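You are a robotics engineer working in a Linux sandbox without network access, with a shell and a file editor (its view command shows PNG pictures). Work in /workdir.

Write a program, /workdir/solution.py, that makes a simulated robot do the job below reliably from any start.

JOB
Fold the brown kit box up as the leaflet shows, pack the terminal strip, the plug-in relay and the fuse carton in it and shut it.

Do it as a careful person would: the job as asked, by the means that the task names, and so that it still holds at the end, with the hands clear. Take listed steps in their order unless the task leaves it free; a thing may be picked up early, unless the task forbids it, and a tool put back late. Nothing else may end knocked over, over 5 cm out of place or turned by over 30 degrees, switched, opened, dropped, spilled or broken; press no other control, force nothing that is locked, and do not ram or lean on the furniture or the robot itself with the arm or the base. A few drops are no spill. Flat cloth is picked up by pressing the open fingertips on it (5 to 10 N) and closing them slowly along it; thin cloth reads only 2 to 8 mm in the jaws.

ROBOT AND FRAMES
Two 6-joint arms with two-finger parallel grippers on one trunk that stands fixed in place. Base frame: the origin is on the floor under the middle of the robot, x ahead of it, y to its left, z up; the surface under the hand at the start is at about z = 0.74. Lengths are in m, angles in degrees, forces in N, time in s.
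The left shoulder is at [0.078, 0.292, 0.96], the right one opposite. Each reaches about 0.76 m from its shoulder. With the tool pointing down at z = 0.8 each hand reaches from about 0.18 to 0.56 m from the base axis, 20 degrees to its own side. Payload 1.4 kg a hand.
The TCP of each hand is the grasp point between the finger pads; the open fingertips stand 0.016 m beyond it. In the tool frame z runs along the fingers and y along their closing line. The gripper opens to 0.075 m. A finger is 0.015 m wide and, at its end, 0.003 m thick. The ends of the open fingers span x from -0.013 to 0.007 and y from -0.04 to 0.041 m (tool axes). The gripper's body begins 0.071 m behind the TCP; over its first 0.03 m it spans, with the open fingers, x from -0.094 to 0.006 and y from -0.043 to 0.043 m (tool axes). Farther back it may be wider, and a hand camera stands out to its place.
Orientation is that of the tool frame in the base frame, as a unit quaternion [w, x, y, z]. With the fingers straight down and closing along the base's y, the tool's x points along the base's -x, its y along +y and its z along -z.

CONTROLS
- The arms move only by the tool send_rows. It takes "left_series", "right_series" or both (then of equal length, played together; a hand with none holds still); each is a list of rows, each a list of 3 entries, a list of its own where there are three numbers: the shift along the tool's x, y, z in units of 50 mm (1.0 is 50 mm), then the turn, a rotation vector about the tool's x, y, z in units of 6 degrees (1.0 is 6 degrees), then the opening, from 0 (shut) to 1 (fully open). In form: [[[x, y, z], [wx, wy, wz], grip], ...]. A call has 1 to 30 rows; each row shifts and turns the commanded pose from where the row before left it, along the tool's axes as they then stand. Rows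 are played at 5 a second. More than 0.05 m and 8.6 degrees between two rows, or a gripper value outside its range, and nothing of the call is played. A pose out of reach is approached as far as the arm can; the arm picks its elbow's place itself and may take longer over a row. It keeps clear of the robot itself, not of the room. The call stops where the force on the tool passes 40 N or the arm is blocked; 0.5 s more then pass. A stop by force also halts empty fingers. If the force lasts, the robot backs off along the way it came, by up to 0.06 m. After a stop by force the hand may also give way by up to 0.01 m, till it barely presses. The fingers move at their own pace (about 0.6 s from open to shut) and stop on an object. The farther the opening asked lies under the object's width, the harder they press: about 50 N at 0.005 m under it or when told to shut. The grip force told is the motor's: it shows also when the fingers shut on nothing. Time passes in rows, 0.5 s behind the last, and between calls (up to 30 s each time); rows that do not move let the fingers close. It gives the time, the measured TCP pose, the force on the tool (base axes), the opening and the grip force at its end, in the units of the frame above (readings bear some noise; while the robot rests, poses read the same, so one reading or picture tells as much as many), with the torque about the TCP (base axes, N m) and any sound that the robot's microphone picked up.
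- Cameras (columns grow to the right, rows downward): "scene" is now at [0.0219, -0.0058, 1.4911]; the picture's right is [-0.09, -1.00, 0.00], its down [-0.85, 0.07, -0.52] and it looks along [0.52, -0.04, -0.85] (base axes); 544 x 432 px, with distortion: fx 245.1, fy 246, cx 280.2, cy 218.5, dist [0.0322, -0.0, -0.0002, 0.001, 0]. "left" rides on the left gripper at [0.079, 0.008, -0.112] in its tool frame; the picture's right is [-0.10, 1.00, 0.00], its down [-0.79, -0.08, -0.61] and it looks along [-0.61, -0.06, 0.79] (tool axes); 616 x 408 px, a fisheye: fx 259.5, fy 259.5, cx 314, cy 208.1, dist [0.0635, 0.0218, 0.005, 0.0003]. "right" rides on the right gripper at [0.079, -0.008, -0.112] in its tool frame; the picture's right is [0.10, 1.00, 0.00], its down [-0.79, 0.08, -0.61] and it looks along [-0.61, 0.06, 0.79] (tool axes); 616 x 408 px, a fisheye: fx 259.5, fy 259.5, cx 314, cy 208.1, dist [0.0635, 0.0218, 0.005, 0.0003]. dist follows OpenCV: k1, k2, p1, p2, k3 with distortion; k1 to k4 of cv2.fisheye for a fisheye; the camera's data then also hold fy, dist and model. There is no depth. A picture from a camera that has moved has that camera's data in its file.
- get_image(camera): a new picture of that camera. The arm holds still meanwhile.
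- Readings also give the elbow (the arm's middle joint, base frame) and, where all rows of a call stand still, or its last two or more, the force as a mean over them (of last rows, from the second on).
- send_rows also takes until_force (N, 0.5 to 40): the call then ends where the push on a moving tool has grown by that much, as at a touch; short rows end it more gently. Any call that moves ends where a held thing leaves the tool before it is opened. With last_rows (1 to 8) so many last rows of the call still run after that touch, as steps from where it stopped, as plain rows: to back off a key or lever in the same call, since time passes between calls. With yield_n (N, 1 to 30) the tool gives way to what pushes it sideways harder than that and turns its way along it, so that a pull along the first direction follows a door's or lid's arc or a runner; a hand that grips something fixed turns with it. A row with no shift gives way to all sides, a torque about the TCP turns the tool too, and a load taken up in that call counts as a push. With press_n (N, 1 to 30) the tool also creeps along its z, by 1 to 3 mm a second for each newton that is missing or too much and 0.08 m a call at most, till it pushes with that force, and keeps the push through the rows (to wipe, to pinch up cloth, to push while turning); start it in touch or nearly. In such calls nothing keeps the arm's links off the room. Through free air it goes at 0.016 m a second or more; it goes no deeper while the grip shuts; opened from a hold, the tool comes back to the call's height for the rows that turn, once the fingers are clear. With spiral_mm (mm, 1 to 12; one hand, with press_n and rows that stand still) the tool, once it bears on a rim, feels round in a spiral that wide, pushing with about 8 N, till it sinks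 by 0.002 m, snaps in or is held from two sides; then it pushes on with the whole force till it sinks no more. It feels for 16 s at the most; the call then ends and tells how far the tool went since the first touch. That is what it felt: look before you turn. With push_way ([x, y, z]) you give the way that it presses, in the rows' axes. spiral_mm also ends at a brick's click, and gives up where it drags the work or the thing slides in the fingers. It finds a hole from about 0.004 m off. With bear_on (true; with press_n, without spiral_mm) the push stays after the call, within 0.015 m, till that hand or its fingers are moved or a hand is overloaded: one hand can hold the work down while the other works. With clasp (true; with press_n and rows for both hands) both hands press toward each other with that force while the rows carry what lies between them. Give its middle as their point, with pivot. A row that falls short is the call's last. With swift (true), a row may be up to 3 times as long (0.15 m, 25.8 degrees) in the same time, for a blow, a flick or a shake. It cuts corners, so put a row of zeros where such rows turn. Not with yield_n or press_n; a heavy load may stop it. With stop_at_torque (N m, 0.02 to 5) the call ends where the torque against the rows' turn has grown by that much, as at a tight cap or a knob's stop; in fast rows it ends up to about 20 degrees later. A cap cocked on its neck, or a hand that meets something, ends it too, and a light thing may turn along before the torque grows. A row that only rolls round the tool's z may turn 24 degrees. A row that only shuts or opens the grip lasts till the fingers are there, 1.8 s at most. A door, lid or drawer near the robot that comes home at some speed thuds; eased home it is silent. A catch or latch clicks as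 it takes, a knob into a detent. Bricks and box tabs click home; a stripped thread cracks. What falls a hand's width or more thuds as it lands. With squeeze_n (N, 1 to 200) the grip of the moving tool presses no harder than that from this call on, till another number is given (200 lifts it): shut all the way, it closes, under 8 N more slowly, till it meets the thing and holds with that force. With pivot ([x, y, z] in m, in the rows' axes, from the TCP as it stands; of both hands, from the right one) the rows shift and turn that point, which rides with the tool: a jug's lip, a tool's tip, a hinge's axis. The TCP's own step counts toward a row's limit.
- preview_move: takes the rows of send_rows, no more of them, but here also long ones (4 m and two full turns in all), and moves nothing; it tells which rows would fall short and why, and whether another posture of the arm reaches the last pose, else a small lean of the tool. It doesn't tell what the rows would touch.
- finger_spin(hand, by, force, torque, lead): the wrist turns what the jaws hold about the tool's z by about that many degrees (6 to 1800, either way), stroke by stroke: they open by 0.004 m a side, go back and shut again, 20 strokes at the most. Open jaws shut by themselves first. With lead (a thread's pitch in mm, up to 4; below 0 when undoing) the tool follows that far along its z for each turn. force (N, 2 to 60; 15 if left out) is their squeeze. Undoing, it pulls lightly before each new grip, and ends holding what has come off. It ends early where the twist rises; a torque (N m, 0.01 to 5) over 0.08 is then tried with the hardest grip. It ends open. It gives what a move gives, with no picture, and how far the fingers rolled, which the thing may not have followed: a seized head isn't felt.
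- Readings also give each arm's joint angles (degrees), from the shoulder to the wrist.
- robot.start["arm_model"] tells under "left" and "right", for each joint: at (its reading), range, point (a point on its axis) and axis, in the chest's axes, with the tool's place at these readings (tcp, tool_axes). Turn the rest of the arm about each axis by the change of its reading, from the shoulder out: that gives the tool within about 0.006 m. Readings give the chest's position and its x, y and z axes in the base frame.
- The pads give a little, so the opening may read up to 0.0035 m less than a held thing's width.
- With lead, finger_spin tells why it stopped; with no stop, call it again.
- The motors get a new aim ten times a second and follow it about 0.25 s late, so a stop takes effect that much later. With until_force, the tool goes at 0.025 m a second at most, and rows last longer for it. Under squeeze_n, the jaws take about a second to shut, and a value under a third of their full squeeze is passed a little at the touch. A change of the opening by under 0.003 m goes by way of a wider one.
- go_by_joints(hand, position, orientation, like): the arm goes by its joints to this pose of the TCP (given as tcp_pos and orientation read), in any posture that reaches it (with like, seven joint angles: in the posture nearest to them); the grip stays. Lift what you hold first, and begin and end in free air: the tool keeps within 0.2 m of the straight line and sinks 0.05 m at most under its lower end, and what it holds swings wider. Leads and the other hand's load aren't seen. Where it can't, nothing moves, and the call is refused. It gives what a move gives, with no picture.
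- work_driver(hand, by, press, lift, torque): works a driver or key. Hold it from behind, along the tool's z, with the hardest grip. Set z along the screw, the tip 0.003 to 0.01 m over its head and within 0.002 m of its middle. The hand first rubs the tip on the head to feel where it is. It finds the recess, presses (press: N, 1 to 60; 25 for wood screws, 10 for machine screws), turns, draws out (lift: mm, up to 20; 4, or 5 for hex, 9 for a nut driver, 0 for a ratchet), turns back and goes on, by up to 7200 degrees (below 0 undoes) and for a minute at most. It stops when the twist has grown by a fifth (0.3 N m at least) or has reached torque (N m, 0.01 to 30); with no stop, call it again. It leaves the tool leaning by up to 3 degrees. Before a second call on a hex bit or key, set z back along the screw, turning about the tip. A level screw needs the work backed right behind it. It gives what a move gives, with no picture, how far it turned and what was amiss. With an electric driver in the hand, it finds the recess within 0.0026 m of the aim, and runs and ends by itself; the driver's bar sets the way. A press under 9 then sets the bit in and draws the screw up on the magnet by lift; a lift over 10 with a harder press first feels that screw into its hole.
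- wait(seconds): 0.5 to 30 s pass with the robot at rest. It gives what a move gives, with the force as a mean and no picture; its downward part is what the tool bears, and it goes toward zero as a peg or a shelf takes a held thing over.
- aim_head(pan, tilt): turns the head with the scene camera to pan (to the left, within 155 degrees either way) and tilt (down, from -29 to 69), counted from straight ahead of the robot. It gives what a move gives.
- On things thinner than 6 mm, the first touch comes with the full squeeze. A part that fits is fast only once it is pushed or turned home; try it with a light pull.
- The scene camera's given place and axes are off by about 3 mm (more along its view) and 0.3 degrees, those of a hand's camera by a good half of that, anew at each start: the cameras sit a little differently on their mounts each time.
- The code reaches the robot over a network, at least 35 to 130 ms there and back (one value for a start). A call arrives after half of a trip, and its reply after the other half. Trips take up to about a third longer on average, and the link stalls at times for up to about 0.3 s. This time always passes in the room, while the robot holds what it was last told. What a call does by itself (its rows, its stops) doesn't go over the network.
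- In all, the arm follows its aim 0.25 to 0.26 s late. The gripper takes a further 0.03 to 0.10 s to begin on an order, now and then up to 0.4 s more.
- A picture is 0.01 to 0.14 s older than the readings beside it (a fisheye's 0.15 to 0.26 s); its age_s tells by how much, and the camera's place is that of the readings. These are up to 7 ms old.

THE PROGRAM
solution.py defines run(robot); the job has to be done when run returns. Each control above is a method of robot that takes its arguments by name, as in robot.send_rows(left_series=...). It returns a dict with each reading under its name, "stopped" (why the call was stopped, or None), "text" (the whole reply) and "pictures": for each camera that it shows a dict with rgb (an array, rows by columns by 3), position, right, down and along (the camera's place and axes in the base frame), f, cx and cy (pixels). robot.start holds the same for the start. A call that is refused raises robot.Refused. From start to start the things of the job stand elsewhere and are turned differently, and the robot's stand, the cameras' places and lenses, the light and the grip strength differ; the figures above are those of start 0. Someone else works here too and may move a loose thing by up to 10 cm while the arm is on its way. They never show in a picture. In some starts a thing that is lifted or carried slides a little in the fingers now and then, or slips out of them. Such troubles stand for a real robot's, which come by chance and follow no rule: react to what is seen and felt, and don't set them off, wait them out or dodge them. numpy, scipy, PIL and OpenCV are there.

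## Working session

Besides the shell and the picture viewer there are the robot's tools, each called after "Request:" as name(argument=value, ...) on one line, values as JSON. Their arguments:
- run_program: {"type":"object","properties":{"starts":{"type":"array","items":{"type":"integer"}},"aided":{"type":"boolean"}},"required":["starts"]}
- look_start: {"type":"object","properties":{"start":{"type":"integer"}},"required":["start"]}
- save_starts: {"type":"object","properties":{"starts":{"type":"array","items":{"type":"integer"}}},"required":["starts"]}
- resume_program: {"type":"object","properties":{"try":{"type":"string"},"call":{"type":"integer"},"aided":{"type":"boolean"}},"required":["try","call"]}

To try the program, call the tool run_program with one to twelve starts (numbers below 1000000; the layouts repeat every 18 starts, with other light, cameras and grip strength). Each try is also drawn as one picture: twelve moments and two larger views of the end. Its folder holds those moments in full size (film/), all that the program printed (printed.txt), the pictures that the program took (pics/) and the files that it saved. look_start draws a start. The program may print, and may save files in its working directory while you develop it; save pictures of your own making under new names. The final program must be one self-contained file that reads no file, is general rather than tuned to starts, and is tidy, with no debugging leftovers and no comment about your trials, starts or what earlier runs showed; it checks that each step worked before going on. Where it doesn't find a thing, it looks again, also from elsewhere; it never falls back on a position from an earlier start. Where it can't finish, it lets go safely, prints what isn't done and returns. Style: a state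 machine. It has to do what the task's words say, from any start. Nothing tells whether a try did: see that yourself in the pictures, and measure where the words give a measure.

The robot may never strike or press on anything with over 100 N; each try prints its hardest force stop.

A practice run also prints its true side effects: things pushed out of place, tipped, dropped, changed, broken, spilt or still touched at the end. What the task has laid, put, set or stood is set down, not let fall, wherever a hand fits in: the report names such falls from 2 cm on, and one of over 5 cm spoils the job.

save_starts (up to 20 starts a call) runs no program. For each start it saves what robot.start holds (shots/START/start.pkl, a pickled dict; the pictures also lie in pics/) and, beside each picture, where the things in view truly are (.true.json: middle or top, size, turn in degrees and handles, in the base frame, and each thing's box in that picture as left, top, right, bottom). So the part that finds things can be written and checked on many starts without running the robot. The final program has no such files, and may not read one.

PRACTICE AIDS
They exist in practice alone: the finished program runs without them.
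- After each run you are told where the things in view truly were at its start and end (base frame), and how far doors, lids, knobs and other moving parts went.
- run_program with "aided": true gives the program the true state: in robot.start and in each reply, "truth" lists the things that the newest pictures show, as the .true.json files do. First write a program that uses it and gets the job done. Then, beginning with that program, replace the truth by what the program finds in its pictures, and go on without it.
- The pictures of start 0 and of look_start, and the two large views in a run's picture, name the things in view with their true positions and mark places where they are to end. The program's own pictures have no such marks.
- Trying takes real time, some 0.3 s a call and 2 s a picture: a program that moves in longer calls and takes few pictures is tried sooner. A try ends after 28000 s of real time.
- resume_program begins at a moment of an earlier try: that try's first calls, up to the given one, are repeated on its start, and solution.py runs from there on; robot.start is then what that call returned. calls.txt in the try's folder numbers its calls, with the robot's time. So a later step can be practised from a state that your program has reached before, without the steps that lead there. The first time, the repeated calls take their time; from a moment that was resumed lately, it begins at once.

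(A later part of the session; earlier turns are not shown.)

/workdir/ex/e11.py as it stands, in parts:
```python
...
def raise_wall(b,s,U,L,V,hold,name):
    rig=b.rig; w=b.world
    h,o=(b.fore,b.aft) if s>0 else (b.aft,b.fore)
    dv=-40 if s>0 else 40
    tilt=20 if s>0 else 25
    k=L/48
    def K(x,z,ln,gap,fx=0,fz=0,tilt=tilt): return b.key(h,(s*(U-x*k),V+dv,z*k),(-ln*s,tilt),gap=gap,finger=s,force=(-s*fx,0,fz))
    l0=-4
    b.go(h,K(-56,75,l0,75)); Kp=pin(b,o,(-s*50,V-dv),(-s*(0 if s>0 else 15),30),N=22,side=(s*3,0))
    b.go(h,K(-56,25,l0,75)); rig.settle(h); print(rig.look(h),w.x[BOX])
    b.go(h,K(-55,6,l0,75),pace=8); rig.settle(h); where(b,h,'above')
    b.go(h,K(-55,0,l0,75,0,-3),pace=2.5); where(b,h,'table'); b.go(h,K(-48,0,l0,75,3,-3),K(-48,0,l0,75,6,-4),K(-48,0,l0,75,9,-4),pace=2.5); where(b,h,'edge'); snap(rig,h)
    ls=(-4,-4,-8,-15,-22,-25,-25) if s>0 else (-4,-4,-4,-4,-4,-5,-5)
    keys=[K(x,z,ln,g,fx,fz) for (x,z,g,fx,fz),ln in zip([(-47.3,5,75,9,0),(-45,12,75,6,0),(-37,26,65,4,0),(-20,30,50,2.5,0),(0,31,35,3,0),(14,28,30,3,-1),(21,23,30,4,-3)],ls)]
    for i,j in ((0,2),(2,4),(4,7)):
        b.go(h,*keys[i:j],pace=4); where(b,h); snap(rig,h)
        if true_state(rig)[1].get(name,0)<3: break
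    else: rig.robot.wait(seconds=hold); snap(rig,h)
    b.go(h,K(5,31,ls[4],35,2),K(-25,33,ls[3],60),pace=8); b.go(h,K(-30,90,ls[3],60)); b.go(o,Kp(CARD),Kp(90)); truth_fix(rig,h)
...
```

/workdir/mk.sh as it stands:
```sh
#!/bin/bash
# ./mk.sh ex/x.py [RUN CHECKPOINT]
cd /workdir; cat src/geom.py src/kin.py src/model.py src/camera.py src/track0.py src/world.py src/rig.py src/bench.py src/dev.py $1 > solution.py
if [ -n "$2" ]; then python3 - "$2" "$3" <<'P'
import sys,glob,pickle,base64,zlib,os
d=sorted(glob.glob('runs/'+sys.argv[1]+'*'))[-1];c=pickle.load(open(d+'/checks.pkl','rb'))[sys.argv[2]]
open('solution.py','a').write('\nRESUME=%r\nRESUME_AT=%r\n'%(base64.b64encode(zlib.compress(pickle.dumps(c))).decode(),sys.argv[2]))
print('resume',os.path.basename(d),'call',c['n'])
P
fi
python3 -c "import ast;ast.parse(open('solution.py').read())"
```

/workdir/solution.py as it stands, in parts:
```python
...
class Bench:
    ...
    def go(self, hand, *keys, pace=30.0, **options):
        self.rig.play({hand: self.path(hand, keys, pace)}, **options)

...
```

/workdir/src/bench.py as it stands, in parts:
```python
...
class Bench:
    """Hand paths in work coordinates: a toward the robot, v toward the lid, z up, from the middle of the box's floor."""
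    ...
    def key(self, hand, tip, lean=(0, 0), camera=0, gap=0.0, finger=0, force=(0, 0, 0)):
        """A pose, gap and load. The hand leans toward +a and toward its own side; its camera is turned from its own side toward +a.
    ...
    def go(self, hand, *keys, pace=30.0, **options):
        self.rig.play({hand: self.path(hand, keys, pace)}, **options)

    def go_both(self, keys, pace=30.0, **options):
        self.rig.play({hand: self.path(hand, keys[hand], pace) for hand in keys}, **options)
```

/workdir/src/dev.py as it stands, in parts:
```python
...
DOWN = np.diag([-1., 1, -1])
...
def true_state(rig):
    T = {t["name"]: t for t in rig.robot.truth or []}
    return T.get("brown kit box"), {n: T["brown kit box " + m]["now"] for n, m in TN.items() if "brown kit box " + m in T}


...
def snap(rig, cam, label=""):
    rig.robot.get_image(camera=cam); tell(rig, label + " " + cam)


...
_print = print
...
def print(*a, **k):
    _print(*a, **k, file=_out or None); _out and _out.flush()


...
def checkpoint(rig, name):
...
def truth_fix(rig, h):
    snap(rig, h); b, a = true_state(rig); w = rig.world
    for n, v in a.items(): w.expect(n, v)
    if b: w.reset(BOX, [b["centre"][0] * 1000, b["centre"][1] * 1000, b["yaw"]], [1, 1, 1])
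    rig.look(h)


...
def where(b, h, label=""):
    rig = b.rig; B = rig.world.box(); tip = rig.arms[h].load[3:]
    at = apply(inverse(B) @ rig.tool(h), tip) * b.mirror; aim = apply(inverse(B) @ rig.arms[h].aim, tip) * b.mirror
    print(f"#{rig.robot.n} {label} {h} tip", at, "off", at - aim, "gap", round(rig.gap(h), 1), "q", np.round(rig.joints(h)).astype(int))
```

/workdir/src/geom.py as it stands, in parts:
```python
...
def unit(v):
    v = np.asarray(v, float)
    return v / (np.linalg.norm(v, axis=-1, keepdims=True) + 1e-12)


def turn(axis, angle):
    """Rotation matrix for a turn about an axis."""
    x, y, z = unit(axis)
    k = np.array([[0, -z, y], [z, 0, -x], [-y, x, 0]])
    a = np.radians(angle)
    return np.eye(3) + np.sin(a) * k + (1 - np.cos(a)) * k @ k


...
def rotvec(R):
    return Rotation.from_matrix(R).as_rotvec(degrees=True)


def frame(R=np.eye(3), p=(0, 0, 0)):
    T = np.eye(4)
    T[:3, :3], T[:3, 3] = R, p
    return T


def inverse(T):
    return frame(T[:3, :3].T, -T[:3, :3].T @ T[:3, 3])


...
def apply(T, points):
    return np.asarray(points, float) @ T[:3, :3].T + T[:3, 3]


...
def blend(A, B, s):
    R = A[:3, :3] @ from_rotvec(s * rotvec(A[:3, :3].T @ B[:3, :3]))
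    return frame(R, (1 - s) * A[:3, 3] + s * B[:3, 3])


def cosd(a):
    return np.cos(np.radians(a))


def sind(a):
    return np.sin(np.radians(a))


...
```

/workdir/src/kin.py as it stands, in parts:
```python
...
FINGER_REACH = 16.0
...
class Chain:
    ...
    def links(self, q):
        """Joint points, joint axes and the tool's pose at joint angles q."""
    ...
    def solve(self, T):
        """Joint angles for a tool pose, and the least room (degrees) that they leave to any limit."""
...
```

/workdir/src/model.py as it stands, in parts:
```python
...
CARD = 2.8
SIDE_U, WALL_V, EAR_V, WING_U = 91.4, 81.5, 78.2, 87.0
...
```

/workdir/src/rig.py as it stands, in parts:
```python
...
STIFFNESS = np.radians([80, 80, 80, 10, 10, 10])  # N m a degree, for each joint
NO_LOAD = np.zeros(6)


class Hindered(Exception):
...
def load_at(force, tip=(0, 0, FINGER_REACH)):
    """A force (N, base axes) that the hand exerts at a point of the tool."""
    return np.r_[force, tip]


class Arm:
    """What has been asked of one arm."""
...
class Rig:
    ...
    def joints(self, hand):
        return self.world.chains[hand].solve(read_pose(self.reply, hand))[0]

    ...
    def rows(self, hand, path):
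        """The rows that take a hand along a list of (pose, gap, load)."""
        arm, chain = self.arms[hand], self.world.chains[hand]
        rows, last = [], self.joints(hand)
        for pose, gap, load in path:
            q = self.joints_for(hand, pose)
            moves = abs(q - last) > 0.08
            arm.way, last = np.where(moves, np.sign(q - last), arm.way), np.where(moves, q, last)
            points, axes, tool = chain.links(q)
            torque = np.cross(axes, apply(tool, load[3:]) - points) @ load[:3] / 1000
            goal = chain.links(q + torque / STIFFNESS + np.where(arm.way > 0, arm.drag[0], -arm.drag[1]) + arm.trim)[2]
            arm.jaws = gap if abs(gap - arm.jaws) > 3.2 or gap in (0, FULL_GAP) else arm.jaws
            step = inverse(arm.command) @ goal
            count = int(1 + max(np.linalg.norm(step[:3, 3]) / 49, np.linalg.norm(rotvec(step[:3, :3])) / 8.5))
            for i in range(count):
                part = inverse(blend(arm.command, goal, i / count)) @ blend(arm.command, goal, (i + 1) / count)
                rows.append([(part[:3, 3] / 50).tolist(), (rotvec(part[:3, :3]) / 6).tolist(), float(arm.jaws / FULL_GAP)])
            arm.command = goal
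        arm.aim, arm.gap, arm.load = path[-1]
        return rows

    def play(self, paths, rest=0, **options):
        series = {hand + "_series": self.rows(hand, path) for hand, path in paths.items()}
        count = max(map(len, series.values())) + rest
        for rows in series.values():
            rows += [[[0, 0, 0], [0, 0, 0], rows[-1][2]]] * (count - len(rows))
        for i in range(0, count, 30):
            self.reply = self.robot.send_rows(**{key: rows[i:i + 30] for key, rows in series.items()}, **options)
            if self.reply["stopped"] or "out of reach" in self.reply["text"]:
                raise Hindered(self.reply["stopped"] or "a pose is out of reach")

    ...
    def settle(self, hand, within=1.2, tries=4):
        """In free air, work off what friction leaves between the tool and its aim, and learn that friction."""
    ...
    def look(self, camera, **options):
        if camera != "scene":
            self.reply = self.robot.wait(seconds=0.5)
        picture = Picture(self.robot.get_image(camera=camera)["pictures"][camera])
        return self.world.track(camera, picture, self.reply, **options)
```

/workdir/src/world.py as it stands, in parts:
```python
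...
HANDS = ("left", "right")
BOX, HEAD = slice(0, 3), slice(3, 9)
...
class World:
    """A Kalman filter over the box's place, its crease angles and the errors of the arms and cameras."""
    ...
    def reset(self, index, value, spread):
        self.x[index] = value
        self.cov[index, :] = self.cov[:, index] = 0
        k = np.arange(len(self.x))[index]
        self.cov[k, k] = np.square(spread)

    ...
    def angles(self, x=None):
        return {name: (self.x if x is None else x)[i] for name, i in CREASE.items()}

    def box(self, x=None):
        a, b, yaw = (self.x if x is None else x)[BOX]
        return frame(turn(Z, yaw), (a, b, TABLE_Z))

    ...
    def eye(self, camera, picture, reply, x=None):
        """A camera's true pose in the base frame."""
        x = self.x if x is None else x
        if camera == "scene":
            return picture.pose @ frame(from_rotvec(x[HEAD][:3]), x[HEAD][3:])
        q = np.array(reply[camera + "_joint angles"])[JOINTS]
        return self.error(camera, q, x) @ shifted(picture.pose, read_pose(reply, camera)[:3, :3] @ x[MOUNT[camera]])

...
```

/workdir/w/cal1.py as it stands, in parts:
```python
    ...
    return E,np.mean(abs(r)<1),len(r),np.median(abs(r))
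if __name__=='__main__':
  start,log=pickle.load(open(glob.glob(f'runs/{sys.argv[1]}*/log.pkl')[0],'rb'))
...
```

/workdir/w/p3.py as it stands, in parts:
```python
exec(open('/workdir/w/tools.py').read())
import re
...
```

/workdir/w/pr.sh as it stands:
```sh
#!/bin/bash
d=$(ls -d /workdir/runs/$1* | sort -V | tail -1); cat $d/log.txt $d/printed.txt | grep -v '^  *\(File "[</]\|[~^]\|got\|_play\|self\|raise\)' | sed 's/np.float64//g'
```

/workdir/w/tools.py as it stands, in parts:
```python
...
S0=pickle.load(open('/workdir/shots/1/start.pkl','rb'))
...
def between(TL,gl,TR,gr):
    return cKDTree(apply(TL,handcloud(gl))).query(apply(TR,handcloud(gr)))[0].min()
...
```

View /workdir/w/m.png

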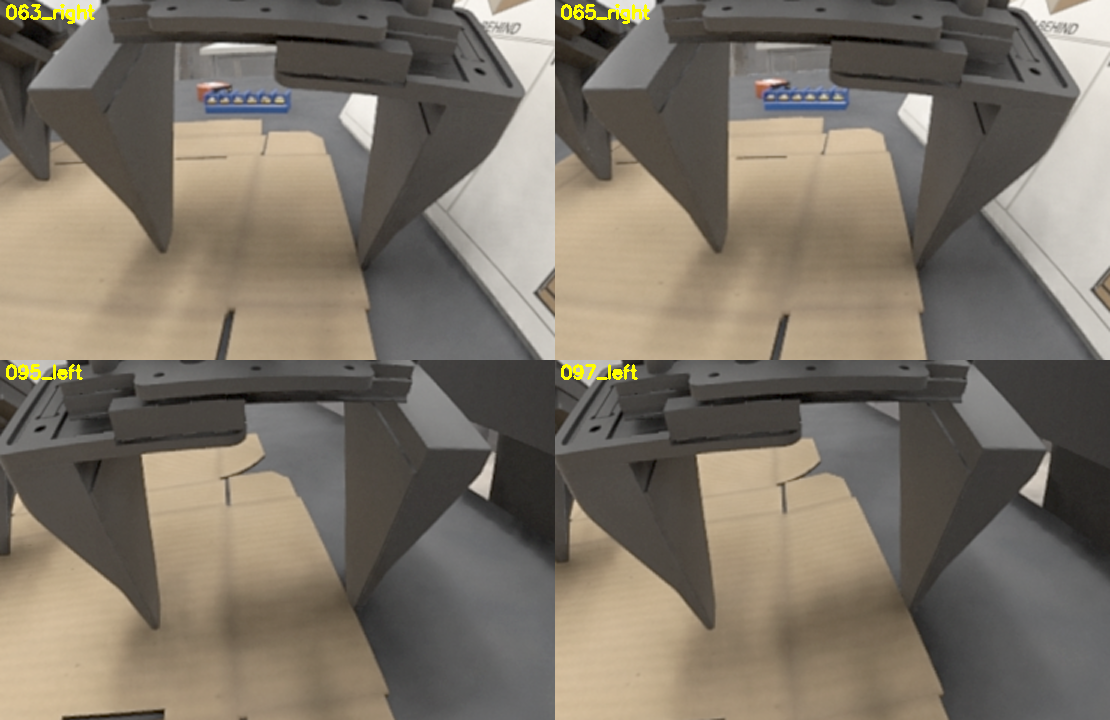

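```bash
cd /workdir; python3 - <<'E'
s=open('ex/e11.py').read()
a=s.index("    ls=");c=s.index("        b.go(h,*keys")
s=s[:a]+'''    ls=(-4,-4,-4,-4,-12,-22,-25,-25) if s>0 else (-4,-4,-4,-4,-4,-4,-5,-5)
    keys=[K(x,z,ln,g,fx,fz) for (x,z,g,fx,fz),ln in zip([(-47.5,3,75,11,1.5),(-46.5,10,75,11,2),(-44,18,75,10,1),(-37,28,75,7,0),(-20,31,55,5,-1),(0,31,35,4,0),(14,28,30,3,-1),(21,23,30,4,-3)],ls)]
    for i,j in ((0,2),(2,3),(3,4),(4,5),(5,6),(6,8)):
'''+s[c:]
s=s.replace("75,9,-4),pace=2.5); where(b,h,'edge'); snap(rig,h)","75,11,-4),pace=2.5); where(b,h,'edge')").replace("ls[4]","ls[5]").replace("ls[3]","ls[4]").replace("where(b,h); snap(rig,h)","where(b,h,f'F {felt(b,h)}'); snap(rig,h)").replace("N=22,side=(s*3,0)","N=22,side=(s*4,0)").replace("dv=-40 if s>0 else 40","dv=-30 if s>0 else 30")
open('ex/e11.py','w').write(s)
open('src/dev.py','a').write('''

def felt(b, h):
    rig = b.rig; arm = rig.arms[h]; ch = rig.world.chains[h]; q = rig.joints(h)
    points, axes, tool = ch.links(q); A = np.cross(axes, apply(tool, arm.load[3:]) - points) / 1000
    t = (ch.solve(arm.command)[0] - q - 0.45 * arm.way * 0) * STIFFNESS; W = 1 / (STIFFNESS * 0.5)
    return rig.world.box()[:3, :3].T @ np.linalg.lstsq(A * W[:, None], t * W, rcond=None)[0] * b.mirror
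''')
E
./mk.sh ex/e11.py 025 station
```

```text
resume 025_start1 call 34
```

Request:
resume_program(try="025_start1", call=34, aided=true)

```text
start 1: the program ran to its end; ended at 54 s after 14 calls; force stops 0; side effects: kit box is still touched; kit box left side is still touched; picture: runs/030_start1/film.png
truly, at the start (base frame, m): brown kit box middle [0.376, 0.073, 0.741], turned -179.0 degrees; terminal strip middle [0.473, 0.29, 0.75], turned 171.0 degrees; brown kit box inside top [0.376, 0.071, 0.743], turned -179.0 degrees; plug-in relay middle [0.428, 0.355, 0.75], turned -50.0 degrees; fuse carton middle [0.4, -0.413, 0.75], turned -79.0 degrees; brown kit box right back ear middle [0.263, -0.035, 0.741], turned to 0.0 degrees (shut 90.0, open 0.0); brown kit box right lid wing middle [0.275, -0.139, 0.741], turned to 0.0 degrees (shut 90.0, open 0.0); brown kit box back wall middle [0.378, -0.033, 0.741], turned to -0.0 degrees (shut 90.0, open 0.0); brown kit box lid middle [0.38, -0.134, 0.741], turned to 0.0 degrees (shut 90.0, open 0.0); brown kit box right side middle [0.26, 0.07, 0.741], turned to 0.0 degrees (shut 90.0, open 0.0); brown kit box lid flap middle [0.382, -0.23, 0.741], turned to 0.0 degrees (shut 90.0, open 0.0); brown kit box left lid wing middle [0.486, -0.134, 0.741], turned to 0.0 degrees (shut 90.0, open 0.0); brown kit box left back ear middle [0.493, -0.03, 0.741], turned to 0.0 degrees (shut 90.0, open 0.0); brown kit box right front ear middle [0.258, 0.178, 0.741], turned to -0.0 degrees (shut 90.0, open 0.0); brown kit box left side middle [0.491, 0.075, 0.741], turned to 0.0 degrees (shut 90.0, open 0.0); brown kit box front wall middle [0.373, 0.178, 0.741], turned to -0.0 degrees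 (shut 90.0, open 0.0)
truly, at the end (base frame, m): brown kit box middle [0.4, 0.051, 0.741], turned 178.0 degrees; terminal strip middle [0.473, 0.29, 0.75], turned 171.0 degrees; brown kit box inside top [0.4, 0.049, 0.743], turned 178.0 degrees; plug-in relay middle [0.428, 0.355, 0.75], turned -50.0 degrees; fuse carton middle [0.4, -0.413, 0.75], turned -79.0 degrees; brown kit box left side middle [0.515, 0.048, 0.742], turned to 0.0 degrees (shut 90.0, open 0.0); brown kit box left back ear middle [0.512, -0.058, 0.742], turned to 0.0 degrees (shut 90.0, open 0.0); brown kit box right side middle [0.284, 0.055, 0.742], turned to 0.0 degrees (shut 90.0, open 0.0); brown kit box front wall middle [0.403, 0.157, 0.742], turned to 0.0 degrees (shut 90.0, open 0.0); brown kit box right front ear middle [0.287, 0.162, 0.742], turned to 0.0 degrees (shut 90.0, open 0.0); brown kit box wall top middle [0.404, 0.184, 0.742], turned to 0.2 degrees (shut 90.0, open 0.0); brown kit box back wall middle [0.396, -0.055, 0.742], turned to 0.0 degrees (shut 90.0, open 0.0); brown kit box inner wall middle [0.405, 0.211, 0.742], turned to -0.0 degrees (shut 90.0, open 0.0); brown kit box right back ear middle [0.281, -0.051, 0.742], turned to 0.0 degrees (shut 90.0, open 0.0); brown kit box left front ear middle [0.518, 0.155, 0.742], turned to 0.0 degrees (shut 90.0, open 0.0); brown kit box left lid wing middle [0.499, -0.161, 0.742], turned to 0.1 degrees (shut 90.0, open 0.0)
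truly, parts that move: brown kit box right back ear turns from 90 (shut) to 0 (open) degrees: 0 at the start, 0 to 0 on the way, 0 at the end; brown kit box right lid wing turns from 90 (shut) to 0 (open) degrees: 0 at the start, 0 to 0.2 on the way, 0.2 at the end; brown kit box back wall turns from 90 (shut) to 0 (open) degrees: -0 at the start, -0 to -0 on the way, 0 at the end; brown kit box lid turns from 90 (shut) to 0 (open) degrees: 0 at the start, 0 to 0 on the way, 0 at the end; brown kit box right side turns from 90 (shut) to 0 (open) degrees: 0 at the start, 0 to 0 on the way, 0 at the end; brown kit box lid flap turns from 90 (shut) to 0 (open) degrees: 0 at the start, 0 to 0.1 on the way, 0.1 at the end; brown kit box left lid wing turns from 90 (shut) to 0 (open) degrees: 0 at the start, 0 to 0.1 on the way, 0.1 at the end; brown kit box left back ear turns from 90 (shut) to 0 (open) degrees: 0 at the start, 0 to 0 on the way, 0 at the end
```

```bash
cd /workdir; w/pr.sh | cut -c1-200
```

```text
#37 pin left tip [ 54.8 -24.7   3.6] off [ 4.8 -4.7 -2.4] gap 0.0 q [ 35  24 139 -11  72 -54]
((1.0), 127) [397.5  53.  178.5]
#46 above right tip [-146.1   39.8    8.2] off [ 0.3 -0.2 -0.1] gap 75.0 q [ 32  70  43  54  67 -53]
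#47 table right tip [-145.9   42.1    3.7] off [0.5 2.1 1.4] gap 75.0 q [ 31  70  44  53  67 -54]
   !! call 48 stopped stopped in row 6 (right hand): the arm was blocked (hand on something outside); the commanded pose is now the measured one
^^^^^^^^^^^^^^^^^^^^^^^
  File "solution.py", line 842, in raise_wall
    b.go(h,K(-55,0,l0,75,0,-3),pace=2.5); where(b,h,'table'); b.go(h,K(-48,0,l0,75,3,-3),K(-48,0,l0,75,6,-4),K(-48,0,l0,75,11,-4),pace=2.5); where(b,h,'edge')
  File "solution.py", line 659, in go
  File "solution.py", line 732, in _logged
  File "solution.py", line 577, in play
<run_path>.Hindered: stopped in row 6 (right hand): the arm was blocked (hand on something outside); the commanded pose is now the measured one
```

```bash
cd /workdir; cat > ex/e11.py <<'E'
def pin(b,h,p,lean,N=15,side=(0,0),camera=0):
    K=lambda z,f=(0,0,0): b.key(h,(*p,z),lean,camera,force=f)
    b.go(h,K(70),K(10)); b.go(h,K(2),K(CARD,(*side,-N)),pace=4); where(b,h,'pin')
    return K
def raise_wall(b,s,U,L,V,hold,name):
    rig=b.rig; w=b.world
    h,o=(b.fore,b.aft) if s>0 else (b.aft,b.fore)
    dv=-35 if s>0 else 35
    tilt=15 if s>0 else 22
    k=L/48
    def K(x,z,ln,gap,fx=0,fz=0,finger=1): return b.key(h,(s*(U-x),V+dv,z),(-ln*s,tilt),gap=gap,finger=s*finger,force=(-s*fx,0,fz))
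    def jaws(key,gap): return key[0],gap,key[2]
    d=71-L
    b.go(h,K(d,75,-2,75,finger=-1)); Kp=pin(b,o,(-s*55,V-dv),(-s*(0 if s>0 else 15),30),N=20,side=(s*1.5,0))
    b.go(h,K(d,25,-2,75,finger=-1)); rig.settle(h); print(rig.look(h),w.x[BOX])
    b.go(h,K(d,8,-2,75,finger=-1),pace=8); rig.settle(h); where(b,h,'above')
    b.go(h,K(d,1,-2,75,finger=-1),K(d,CARD,-3,75,0,-22,finger=-1),pace=3); where(b,h,'down')
    b.go(h,jaws(K(d,CARD,-3,71,0,-22,finger=-1),62),rest=2,squeeze_n=15); where(b,h,'squeezed')
    b.go(h,jaws(K(d,CARD,8,70,0,-24,finger=-1),62),jaws(K(d,CARD,20,69,0,-24,finger=-1),62),pace=4); where(b,h,'leant'); snap(rig,h)
    ls=(12,-4,-12,-22,-25,-25) if s>0 else (12,-2,-4,-4,-5,-5)
    keys=[K(x*k,z*k,ln,g,fx,fz) for (x,z,g,fx,fz),ln in zip([(-39,27,62,6,0),(-33,31,62,6,0),(-18,31,50,5,-1),(0,31,35,4,0),(14,28,30,3,-1),(21,23,30,4,-3)],ls)]
    for i,j in ((0,1),(1,2),(2,3),(3,4),(4,6)):
        b.go(h,*keys[i:j],pace=4); where(b,h,f'F {felt(b,h)}'); snap(rig,h)
        if true_state(rig)[1].get(name,0)<25: break
    else: rig.robot.wait(seconds=hold); snap(rig,h)
    b.go(h,K(5,31,ls[3],35,2),K(-25,33,ls[2],60),pace=8); b.go(h,K(-30,90,ls[2],60)); b.go(o,Kp(CARD),Kp(90)); truth_fix(rig,h)
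@guarded
def run(rig,w):
    b=Bench(rig)
    raise_wall(b,-1,91.4,48,10,20,('side',-1)); checkpoint(rig,'far')
    raise_wall(b,1,91.4,48,10,20,('side',1)); checkpoint(rig,'sides')
E
./mk.sh ex/e11.py 025 station
```

```text
resume 025_start1 call 34
```

Request:
resume_program(try="025_start1", call=34, aided=true)

```text
start 1: the program ran to its end; ended at 57 s after 16 calls; force stops 0; side effects: kit box is still touched; picture: runs/031_start1/film.png
truly, at the start (base frame, m): brown kit box middle [0.376, 0.073, 0.741], turned -179.0 degrees; terminal strip middle [0.473, 0.29, 0.75], turned 171.0 degrees; brown kit box inside top [0.376, 0.071, 0.743], turned -179.0 degrees; plug-in relay middle [0.428, 0.355, 0.75], turned -50.0 degrees; fuse carton middle [0.4, -0.413, 0.75], turned -79.0 degrees; brown kit box right back ear middle [0.263, -0.035, 0.741], turned to 0.0 degrees (shut 90.0, open 0.0); brown kit box right lid wing middle [0.275, -0.139, 0.741], turned to 0.0 degrees (shut 90.0, open 0.0); brown kit box back wall middle [0.378, -0.033, 0.741], turned to -0.0 degrees (shut 90.0, open 0.0); brown kit box lid middle [0.38, -0.134, 0.741], turned to 0.0 degrees (shut 90.0, open 0.0); brown kit box right side middle [0.26, 0.07, 0.741], turned to 0.0 degrees (shut 90.0, open 0.0); brown kit box lid flap middle [0.382, -0.23, 0.741], turned to 0.0 degrees (shut 90.0, open 0.0); brown kit box left lid wing middle [0.486, -0.134, 0.741], turned to 0.0 degrees (shut 90.0, open 0.0); brown kit box left back ear middle [0.493, -0.03, 0.741], turned to 0.0 degrees (shut 90.0, open 0.0); brown kit box right front ear middle [0.258, 0.178, 0.741], turned to -0.0 degrees (shut 90.0, open 0.0); brown kit box left side middle [0.491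, 0.075, 0.741], turned to 0.0 degrees (shut 90.0, open 0.0); brown kit box front wall middle [0.373, 0.178, 0.741], turned to -0.0 degrees (shut 90.0, open 0.0)
truly, at the end (base frame, m): brown kit box middle [0.4, 0.052, 0.741], turned 179.0 degrees; terminal strip middle [0.473, 0.29, 0.75], turned 171.0 degrees; brown kit box inside top [0.4, 0.05, 0.743], turned 179.0 degrees; plug-in relay middle [0.428, 0.355, 0.75], turned -50.0 degrees; fuse carton middle [0.4, -0.413, 0.75], turned -79.0 degrees; brown kit box left side middle [0.515, 0.049, 0.742], turned to 0.1 degrees (shut 90.0, open 0.0); brown kit box left back ear middle [0.512, -0.056, 0.742], turned to 0.1 degrees (shut 90.0, open 0.0); brown kit box right side middle [0.284, 0.055, 0.742], turned to 0.1 degrees (shut 90.0, open 0.0); brown kit box front wall middle [0.402, 0.158, 0.742], turned to 0.1 degrees (shut 90.0, open 0.0); brown kit box right front ear middle [0.287, 0.162, 0.742], turned to 0.0 degrees (shut 90.0, open 0.0); brown kit box wall top middle [0.403, 0.185, 0.742], turned to 0.2 degrees (shut 90.0, open 0.0); brown kit box back wall middle [0.397, -0.054, 0.741], turned to 0.0 degrees (shut 90.0, open 0.0); brown kit box inner wall middle [0.404, 0.212, 0.742], turned to -0.0 degrees (shut 90.0, open 0.0); brown kit box right back ear middle [0.281, -0.05, 0.742], turned to 0.1 degrees (shut 90.0, open 0.0); brown kit box left front ear middle [0.518, 0.156, 0.742], turned to 0.0 degrees (shut 90.0, open 0.0); brown kit box left lid wing middle [0.5, -0.16, 0.742], turned to 0.1 degrees (shut 90.0, open 0.0)
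truly, parts that move: brown kit box right back ear turns from 90 (shut) to 0 (open) degrees: 0 at the start, 0 to 0.1 on the way, 0.1 at the end; brown kit box right lid wing turns from 90 (shut) to 0 (open) degrees: 0 at the start, 0 to 0.2 on the way, 0.2 at the end; brown kit box back wall turns from 90 (shut) to 0 (open) degrees: -0 at the start, -0 to 0.1 on the way, 0 at the end; brown kit box lid turns from 90 (shut) to 0 (open) degrees: 0 at the start, 0 to 0 on the way, 0 at the end; brown kit box right side turns from 90 (shut) to 0 (open) degrees: 0 at the start, 0 to 0.1 on the way, 0.1 at the end; brown kit box lid flap turns from 90 (shut) to 0 (open) degrees: 0 at the start, 0 to 0.1 on the way, 0.1 at the end; brown kit box left lid wing turns from 90 (shut) to 0 (open) degrees: 0 at the start, 0 to 0.1 on the way, 0.1 at the end; brown kit box left back ear turns from 90 (shut) to 0 (open) degrees: 0 at the start, 0 to 0.1 on the way, 0.1 at the end
```

```bash
cd /workdir; w/pr.sh | cut -c1-200
```

```text
#37 pin left tip [ 60.4 -29.8   2.9] off [ 5.4 -4.8 -3.1] gap 0.0 q [ 35  23 140 -12  73 -54]
((1.0), 134) [397.6  53.  178.5]
#47 above right tip [-68.2  45.7  10.2] off [0.2 0.7 0.3] gap 75.0 q [ 32  68  47  52  71 -53]
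#48 down right tip [-68.2  47.5   1.5] off [ 0.2  2.5 -3.3] gap 74.8 q [ 32  70  45  53  72 -54]
#49 squeezed right tip [-68.7  47.5   1.8] off [-0.3  2.5 -3. ] gap 66.9 q [ 32  69  47  52  72 -54]
   !! call 50 stopped stopped in row 7 (right hand): the arm was blocked (hand on something outside); the commanded pose is now the measured one
,10,20,('side',-1)); checkpoint(rig,'far')
  File "solution.py", line 845, in raise_wall
    b.go(h,jaws(K(d,CARD,8,70,0,-24,finger=-1),62),jaws(K(d,CARD,20,69,0,-24,finger=-1),62),pace=4); where(b,h,'leant'); snap(rig,h)
  File "solution.py", line 659, in go
  File "solution.py", line 732, in _logged
  File "solution.py", line 577, in play
<run_path>.Hindered: stopped in row 7 (right hand): the arm was blocked (hand on something outside); the commanded pose is now the measured one
```

```bash
cd /workdir; python3 - <<'E'
s=open('src/rig.py').read()
s=s.replace("""            goal = chain.links(q + torque / STIFFNESS + np.where""","""            give = torque / STIFFNESS
            give /= max(1, np.linalg.norm(chain.links(q + give)[2][:3, 3] - tool[:3, 3]) / MOST_GIVE)
            goal = chain.links(q + give + np.where""").replace("NO_LOAD = np.zeros(6)\n","NO_LOAD = np.zeros(6)\nMOST_GIVE = 76.0  # a command that leads the tool by much more counts as a blocked arm\n")
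open('src/rig.py','w').write(s)
s=open('ex/e11.py').read()
s=s.replace("h,o=(b.fore,b.aft) if s>0 else (b.aft,b.fore)","h,o=b.fore,b.aft").replace("dv=-35 if s>0 else 35","dv=-45").replace("tilt=15 if s>0 else 22","tilt=12").replace("48,10,20","48,0,20").replace("force=(-s*fx,0,fz)","force=(-s*fx,.25*fx,fz)").replace("squeeze_n=15","squeeze_n=14")
open('ex/e11.py','w').write(s)
E
cat > w/chk.py <<'E'
# dry run: plays an experiment against a stand-in robot and reports joint room, hand clearance and body clearance
import sys,base64,zlib
exec(open('/workdir/w/tools.py').read())
def body_gap(T):
    P=apply(T,np.array([[-37,0,-62],[90,0,-120],[-44,0,-166.]]));r=np.array([76,28,40])
    return (np.hypot(np.maximum(P[:,0]-150,0),np.maximum(P[:,2]-880,0))-r).min()
class Fake:
    def __init__(s): s.n=0
    def __getattr__(s,n): return lambda **k:{}
class Dry:
    def __init__(s,box):
        s.world=World(S0); s.world.reset(BOX,box,[1,1,1]); s.robot=Fake()
        s.arms={h:Arm(frame(turn(Z,-sg*60)@DOWN,(330,sg*330,900))) for h,sg in zip(HANDS,(1,-1))}; s.worst={}; s.tag=''
    def note(s,k,v,info):
        k=(s.tag,k)
        if k not in s.worst or v<s.worst[k][0]: s.worst[k]=(v,info)
    def play(s,paths,rest=0,**o):
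        for i in range(max(map(len,paths.values()))):
            for h,p in paths.items():
                a=s.arms[h]; a.aim,a.gap,a.load=p[min(i,len(p)-1)]
                ch=s.world.chains[h]; q,r=ch.solve(a.aim); at=apply(inverse(s.world.box())@a.aim,[0,0,16])
                s.note('room '+h[0],min(r,q[2]-35),(np.round(at),np.round(q)));s.note('body '+h[0],body_gap(a.aim),np.round(at))
            if i%2==0: s.note('hands',between(s.arms['left'].aim,round(s.arms['left'].gap/15)*15,s.arms['right'].aim,round(s.arms['right'].gap/15)*15),np.round(at))
    def by_joints(s,h,T): s.arms[h].aim=T; s.arms[h].load=NO_LOAD
    def settle(s,*a,**k): pass
    def look(s,*a,**k): return 1,100
    def gap(s,h): return s.arms[h].gap
    def report(s,all=False):
        for (t,k),(v,i) in s.worst.items():
            if all or v<{'r':8,'b':10,'h':45}[k[0]]: _print('  ',t,k,round(v),i)
def where(*a): pass
def felt(*a): pass
def snap(*a): pass
def truth_fix(*a): pass
def print(*a,**k): pass
class Any(dict):
    def get(s,*a): return 90
def true_state(r): return None,Any()
def checkpoint(rig,n): rig.tag='after '+n
guarded=lambda f:f
if __name__=='__main__':
    exec(open(sys.argv[1]).read())
    for box in eval(sys.argv[2]) if len(sys.argv)>2 else [(400,50,180)]:
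        rig=Dry(box); run(rig,rig.world); _print(box); rig.report(len(sys.argv)>3)
E
python3 w/chk.py ex/e11.py "[(400,50,180)]" all; ./mk.sh ex/e11.py 025 station
```

```text
(400, 50, 180)
    room l 16 (array([-106.,  -45.,   75.]), array([ 25.,  58.,  51.,  67.,  78., -65.]))
    body l 151 [  52. -256.  137.]
    hands 54 [-101.  -45.   17.]
    room r 34 (array([ 69., 352., 138.]), array([  6.,   6., 118.,  54.,  88., -57.]))
    body r 97 [55. 45. 43.]
   after far room l 26 (array([-63., -45.,  91.]), array([ 27.,  47.,  68.,  62.,  78., -62.]))
   after far body l 64 [106. -45.   2.]
   after far hands 0 [106. -45.  75.]
   after far room r 40 (array([-55.,  45.,  92.]), array([ 33.,  44.,  75.,  44.,  65., -54.]))
   after far body r 132 [27. 45. 88.]
resume 025_start1 call 34
```

```bash
cd /workdir; python3 - <<'E'
s=open('ex/e11.py').read()
s=s.replace("b.go(h,K(d,75,-2,75,finger=-1)); Kp=pin(b,o,(-s*55,V-dv),(-s*(0 if s>0 else 15),30),N=20,side=(s*1.5,0))","Kp=pin(b,o,(-s*55,V-dv),(-s*(0 if s>0 else 15),30),N=20,side=(s*1.5,0)); b.go(h,K(d,75,-2,75,finger=-1))")
s=s.replace("b.go(h,K(-30,90,ls[2],60)); b.go(o,Kp(CARD),Kp(90)); truth_fix(rig,h)","b.go(h,K(-30,90,ls[2],60)); truth_fix(rig,h); b.go_both({o:[Kp(CARD),Kp(90)],h:[b.key(h,(0,V-150,110),(0,15),gap=60)]})")
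open('ex/e11.py','w').write(s)
E
python3 w/chk.py ex/e11.py "[(400,50,180)]"; ./mk.sh ex/e11.py 025 station
```

```text
(400, 50, 180)
   after far hands 27 [101. -45.  17.]
resume 025_start1 call 34
```

Request:
resume_program(try="025_start1", call=34, aided=true)

```text
start 1: the program ran to its end; ended at 91 s after 45 calls; force stops 0; side effects: none; picture: runs/032_start1/film.png
truly, at the start (base frame, m): brown kit box middle [0.376, 0.073, 0.741], turned -179.0 degrees; terminal strip middle [0.473, 0.29, 0.75], turned 171.0 degrees; brown kit box inside top [0.376, 0.071, 0.743], turned -179.0 degrees; plug-in relay middle [0.428, 0.355, 0.75], turned -50.0 degrees; fuse carton middle [0.4, -0.413, 0.75], turned -79.0 degrees; brown kit box right back ear middle [0.263, -0.035, 0.741], turned to 0.0 degrees (shut 90.0, open 0.0); brown kit box right lid wing middle [0.275, -0.139, 0.741], turned to 0.0 degrees (shut 90.0, open 0.0); brown kit box back wall middle [0.378, -0.033, 0.741], turned to -0.0 degrees (shut 90.0, open 0.0); brown kit box lid middle [0.38, -0.134, 0.741], turned to 0.0 degrees (shut 90.0, open 0.0); brown kit box right side middle [0.26, 0.07, 0.741], turned to 0.0 degrees (shut 90.0, open 0.0); brown kit box lid flap middle [0.382, -0.23, 0.741], turned to 0.0 degrees (shut 90.0, open 0.0); brown kit box left lid wing middle [0.486, -0.134, 0.741], turned to 0.0 degrees (shut 90.0, open 0.0); brown kit box left back ear middle [0.493, -0.03, 0.741], turned to 0.0 degrees (shut 90.0, open 0.0); brown kit box right front ear middle [0.258, 0.178, 0.741], turned to -0.0 degrees (shut 90.0, open 0.0); brown kit box left side middle [0.491, 0.075, 0.741], turned to 0.0 degrees (shut 90.0, open 0.0); brown kit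 box front wall middle [0.373, 0.178, 0.741], turned to -0.0 degrees (shut 90.0, open 0.0)
truly, at the end (base frame, m): brown kit box middle [0.398, 0.054, 0.741], turned 179.0 degrees; terminal strip middle [0.473, 0.29, 0.75], turned 171.0 degrees; brown kit box inside top [0.398, 0.052, 0.743], turned 179.0 degrees; plug-in relay middle [0.428, 0.355, 0.75], turned -50.0 degrees; brown kit box left back ear middle [0.511, -0.054, 0.745], turned to 0.0 degrees (shut 90.0, open 0.0); brown kit box left side middle [0.514, 0.051, 0.745], turned to 8.4 degrees (shut 90.0, open 0.0); brown kit box back wall middle [0.396, -0.052, 0.742], turned to 0.1 degrees (shut 90.0, open 0.0); brown kit box inner wall middle [0.402, 0.214, 0.742], turned to -0.0 degrees (shut 90.0, open 0.0); brown kit box wall top middle [0.401, 0.187, 0.742], turned to 0.2 degrees (shut 90.0, open 0.0); brown kit box front wall middle [0.401, 0.16, 0.742], turned to 0.1 degrees (shut 90.0, open 0.0); brown kit box left front ear middle [0.516, 0.159, 0.745], turned to 0.0 degrees (shut 90.0, open 0.0); brown kit box right front ear middle [0.285, 0.164, 0.742], turned to 0.0 degrees (shut 90.0, open 0.0); brown kit box lid middle [0.394, -0.152, 0.742], turned to -0.2 degrees (shut 90.0, open 0.0); brown kit box left lid wing middle [0.499, -0.158, 0.742], turned to 0.1 degrees (shut 90.0, open 0.0); brown kit box right back ear middle [0.281, -0.049, 0.742], turned to 0.1 degrees (shut 90.0, open 0.0); brown kit box right side middle [0.283, 0.057, 0.742], turned to 1.5 degrees (shut 90.0, open 0.0)
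truly, parts that move: brown kit box right back ear turns from 90 (shut) to 0 (open) degrees: 0 at the start, 0 to 0.1 on the way, 0.1 at the end; brown kit box right lid wing turns from 90 (shut) to 0 (open) degrees: 0 at the start, 0 to 0.2 on the way, 0.2 at the end; brown kit box back wall turns from 90 (shut) to 0 (open) degrees: -0 at the start, -0 to 0.2 on the way, 0.1 at the end; brown kit box lid turns from 90 (shut) to 0 (open) degrees: 0 at the start, -0.2 to 0 on the way, -0.2 at the end; brown kit box right side turns from 90 (shut) to 0 (open) degrees: 0 at the start, 0 to 1.5 on the way, 1.5 at the end; brown kit box lid flap turns from 90 (shut) to 0 (open) degrees: 0 at the start, 0 to 0.1 on the way, 0.1 at the end; brown kit box left lid wing turns from 90 (shut) to 0 (open) degrees: 0 at the start, 0 to 0.1 on the way, 0.1 at the end; brown kit box left back ear turns from 90 (shut) to 0 (open) degrees: 0 at the start, 0 to 0.1 on the way, 0 at the end
```

```bash
cd /workdir; w/pr.sh | cut -c1-200
```

```text
#36 pin right tip [58.  48.   6.3] off [3.  3.  0.4] gap 0.0 q [ 48  31 126  -9  81 -42]
((1.0), 116) [397.1  53.7 178.7]
#46 above left tip [-67.6 -45.1   8.5] off [ 0.8 -0.1 -0.6] gap 75.0 q [ 25  61  61  54  76 -65]
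#47 down left tip [-69.5 -48.    0.6] off [-1.1 -3.  -3.4] gap 74.5 q [ 25  63  59  55  77 -65]
#48 squeezed left tip [-69.4 -48.2   1.1] off [-1.  -3.2 -2.9] gap 67.8 q [ 25  62  60  54  77 -65]
#49 leant left tip [-68.6 -44.9   2.1] off [-0.2  0.1 -2.6] gap 61.6 q [ 29  43  99  14  87 -63]
#50  left truth ([0.399, 0.053, 0.741], 178.0, 0) {'s-': 8.3}
#51 F [ 0.5  0.3 -1.1] left tip [-86.7 -44.8   8.9] off [ 43.7   0.2 -19.7] gap 62.2 q [ 29  46  90  35  79 -62]
#52  left truth ([0.398, 0.053, 0.741], 179.0, 0) {'s-': 8.3}
#55  left truth ([0.398, 0.053, 0.741], 179.0, 0) {'s-': 8.3}
== checkpoint far at call 58
#60 pin right tip [-52.6  47.8   5.5] off [2.4 2.8 0.2] gap 0.0 q [ 33  51  84  26  65 -51]
((1.0), 132) [397.3  53.7 179.3]
#67 above left tip [ 68.9 -44.8   8.8] off [ 0.5  0.2 -0.3] gap 74.5 q [ 42  24 129  15  80 -47]
#68 down left tip [ 74.4 -46.7   1.9] off [ 6.  -1.7 -2. ] gap 73.9 q [ 42  25 131  14  80 -46]
#69 squeezed left tip [ 79.  -46.7   1.6] off [10.6 -1.7 -2.4] gap 65.5 q [ 43  25 131  14  80 -46]
#70 leant left tip [ 73.4 -47.6   0.9] off [ 5.  -2.6 -3.8] gap 61.3 q [ 35  39 105  45  68 -54]
#71  left truth ([0.398, 0.054, 0.741], 179.0, 0) {'s+': 1.5, 's-': 8.3}
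#72 F [-0.7 -0.4  0.9] left tip [ 82.2 -22.8  31. ] off [-48.2  22.2   2.4] gap 62.2 q [ 36  30 112  28  73 -53]
#73  left truth ([0.398, 0.054, 0.741], 179.0, 0) {'s+': 1.5, 's-': 8.4}
#76  left truth ([0.398, 0.054, 0.741], 179.0, 0) {'s+': 1.5, 's-': 8.4}
== checkpoint sides at call 79
```

```bash
cd /workdir; cat > src/bench.py <<'E'
# ---------------------------------------------------------------- poses and paths at the box

TIP_HALF = np.array([5.0, 3.0])
A, V = np.eye(2)


class Bench:
    """Hand paths in work coordinates: a toward the robot, v toward the lid, z up, from the middle of the box's floor."""

    def __init__(self, rig):
        self.rig, self.world = rig, rig.world
        self.near = 1 if self.world.box()[0, 0] < 0 else -1
        self.fore, self.aft = HANDS[::self.near]
        self.own = {self.fore: -V, self.aft: V}
        self.mirror = np.array([self.near, 1, 1])

    def key(self, tip, lean, camera, gap=0.0, finger=(0, 0), force=(0, 0, 0)):
        """A pose, gap and load. The hand leans by angles toward a and v and has its camera on the given side.
        `tip` is the lowest point of the fingertips' middle, or of the finger on the given side."""
        z = -unit(self.mirror * [*np.tan(np.radians(lean)), 1])
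        y = unit(np.cross(z, self.mirror * [*camera, 0]))
        R = np.c_[np.cross(y, z), y, z]
        point = np.array([0, np.sign(y @ (self.mirror * [*finger, 0])) * gap / 2, FINGER_REACH])
        place = self.mirror * tip + Z * (abs(R[2, :2]) @ TIP_HALF) - R @ point
        box = self.world.box()
        return box @ frame(R, place), gap, load_at(box[:3, :3] @ (self.mirror * force), point)

    def path(self, hand, keys, pace):
        arm = self.rig.arms[hand]
        last, path = (arm.aim, arm.gap, arm.load), []
        for pose, gap, load in keys:
            far = np.linalg.norm(apply(pose, load[3:]) - apply(last[0], load[3:])) / pace
            turned = np.linalg.norm(rotvec(last[0][:3, :3].T @ pose[:3, :3])) / min(7.0, 2 + pace / 2)
            count = int(np.ceil(max(far, turned, np.linalg.norm(load[:3] - last[2][:3]) / 6, 0.5)))
            for s in np.arange(1, count + 1) / count:
                path.append((blend(last[0], pose, s), last[1] + s * (gap - last[1]), last[2] + s * (load - last[2])))
            last = (pose, gap, load)
        return path

    def go(self, hand, *keys, pace=30.0, **options):
        self.rig.play({hand: self.path(hand, keys, pace)}, **options)

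    def go_both(self, keys, pace=30.0, **options):
        self.rig.play({hand: self.path(hand, keys[hand], pace) for hand in keys}, **options)


class Hinge:
    """Keys for a hand whose jaws lie across a crease: x runs from the crease inward, and a positive lean is inward."""

    def __init__(self, bench, origin, inward, camera, tilt, slant=0.0):
        self.bench, self.origin, self.inward, self.camera, self.tilt, self.slant = bench, np.array(origin), inward, camera, tilt, slant

    def key(self, side, x, z, lean, gap, push=0.0, lift=0.0):
        force = push * (self.inward - self.slant * self.camera)
        return self.bench.key((*(self.origin + x * self.inward), z), lean * self.inward + self.tilt * self.camera,
                              self.camera, gap, side * self.inward, (*force, lift))

    def outer(self, *place):
        return self.key(-1, *place)

    def inner(self, *place):
        return self.key(1, *place)


def with_gap(key, gap):
    return key[0], gap, key[2]
E
sed -i 's/rig.play({hand: self.path(hand, keys, pace)}, \*\*options)/&/' src/bench.py
python3 - <<'E'
s=open('src/rig.py').read()
s=s.replace("    def play(self, paths, rest=0, **options):\n        series = {hand + \"_series\": self.rows(hand, path) for hand, path in paths.items()}","    def play(self, paths, rest=0, **options):\n        series = {hand + \"_series\": self.rows(hand, path) for hand, path in paths.items()}")
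open('src/rig.py','w').write(s)
E
cat > ex/lib1.py <<'E'
def pin(b,h,p,lean,N=15,side=(0,0),camera=None):
    K=lambda z,f=(0,0,0): b.key((*p,z),lean,b.own[h] if camera is None else camera,force=f)
    b.go(h,K(80),K(10)); b.go(h,K(2),K(CARD,(*side,-N)),pace=4); where(b,h,'pin')
    return lambda: b.go(h,K(CARD),K(90))
def standby(b,h,v,gap=75,z=110): return b.key((0,v+b.own[h][1]*150,z),15*b.own[h],b.own[h],gap)
def prise(b,h,H,L,lean,top=0,S=14,N=22):
    rig=b.rig; d=71-L
    b.go(h,H.inner(d,top+28,-4,75)); rig.settle(h); print(rig.look(h),b.world.x[BOX])
    b.go(h,H.inner(d,9,-4,75),pace=8); rig.settle(h)
    b.go(h,H.inner(d,2,-4,75),H.inner(d,CARD,-4.5,75,0,-N),pace=3); where(b,h,'down')
    rig.arms[h].gap=0
    b.go(h,with_gap(H.inner(d,CARD,-3,71,0,-N),0),rest=3,squeeze_n=S); where(b,h,'squeezed'); g=rig.gap(h)
    b.go(h,with_gap(H.inner(d,CARD,lean,g-2,0,-N),0),pace=4); where(b,h,'leant'); g=rig.gap(h); snap(rig,h)
    rig.arms[h].gap=g
    b.go(h,H.inner(d,CARD,lean*.5,75,0,-N),H.inner(d,CARD,0,75),H.inner(d-3,top+40,-4,75),pace=12); truth_fix(rig,h)
def push(b,h,H,L,name,l0,l1,hold):
    rig=b.rig; k=L/48; a0=b.world.angles()[name]; x0=-L*cosd(a0); z0=max(1.5,L*sind(a0)-9)
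    b.go(h,H.outer(x0-9,L*sind(a0)+20,l0,75)); b.go(h,H.outer(x0-8,z0,l0,75),pace=8); rig.settle(h)
    plan=[(-46,z0/k+2,75,3,.5),(-43,12,75,5,1),(-33,25,65,5,.5),(-18,30,50,4,0),(0,31,35,3.5,0),(14,28,30,3,-1),(21,23,30,4,-3)]
    ls=[l0,l0,l0,(l0+l1)/2,l1,l1,l1]
    keys=[H.outer(x*k,z*k,ln,g,fx,fz) for (x,z,g,fx,fz),ln in zip(plan,ls)]
    for i,j in ((0,2),(2,3),(3,4),(4,5),(5,7)):
        b.go(h,*keys[i:j],pace=4); where(b,h,f'F {felt(b,h)}'); snap(rig,h)
        if true_state(rig)[1].get(name,0)<12: break
    else: rig.robot.wait(seconds=hold); snap(rig,h)
    b.go(h,H.outer(5,31*k,l1,35,2),H.outer(-25,33*k,l0,60),pace=8); b.go(h,H.outer(-30,90,l0,60)); truth_fix(rig,h)
E
cat > ex/e11b.py <<'E'
@guarded
def run(rig,w):
    b=Bench(rig); h,o=b.fore,b.aft
    b.go(o,standby(b,o,0,0))
    for s in (-1,1):
        name=('side',s*b.near); H=Hinge(b,(s*SIDE_U,-45),-s*A,-V,12,.25)
        for i in range(3):
            prise(b,h,H,48,22)
            if w.angles()[name]>7: break
        checkpoint(rig,f'prised{s}')
        free=pin(b,o,(-s*55,45),(-s*(0 if s>0 else 15),30),N=18,side=(s*1.5,0))
        push(b,h,H,48,name,-15 if s>0 else -4,-25 if s>0 else -5,20); free()
        b.go_both({h:[standby(b,h,0)],o:[standby(b,o,0,0)]}); checkpoint(rig,f'side{s}')
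E
cat ex/lib1.py ex/e11b.py > ex/cur.py; python3 w/chk.py ex/cur.py "[(400,50,180)]"; ./mk.sh ex/cur.py 025 station
```

```text
(400, 50, 180)
resume 025_start1 call 34
```

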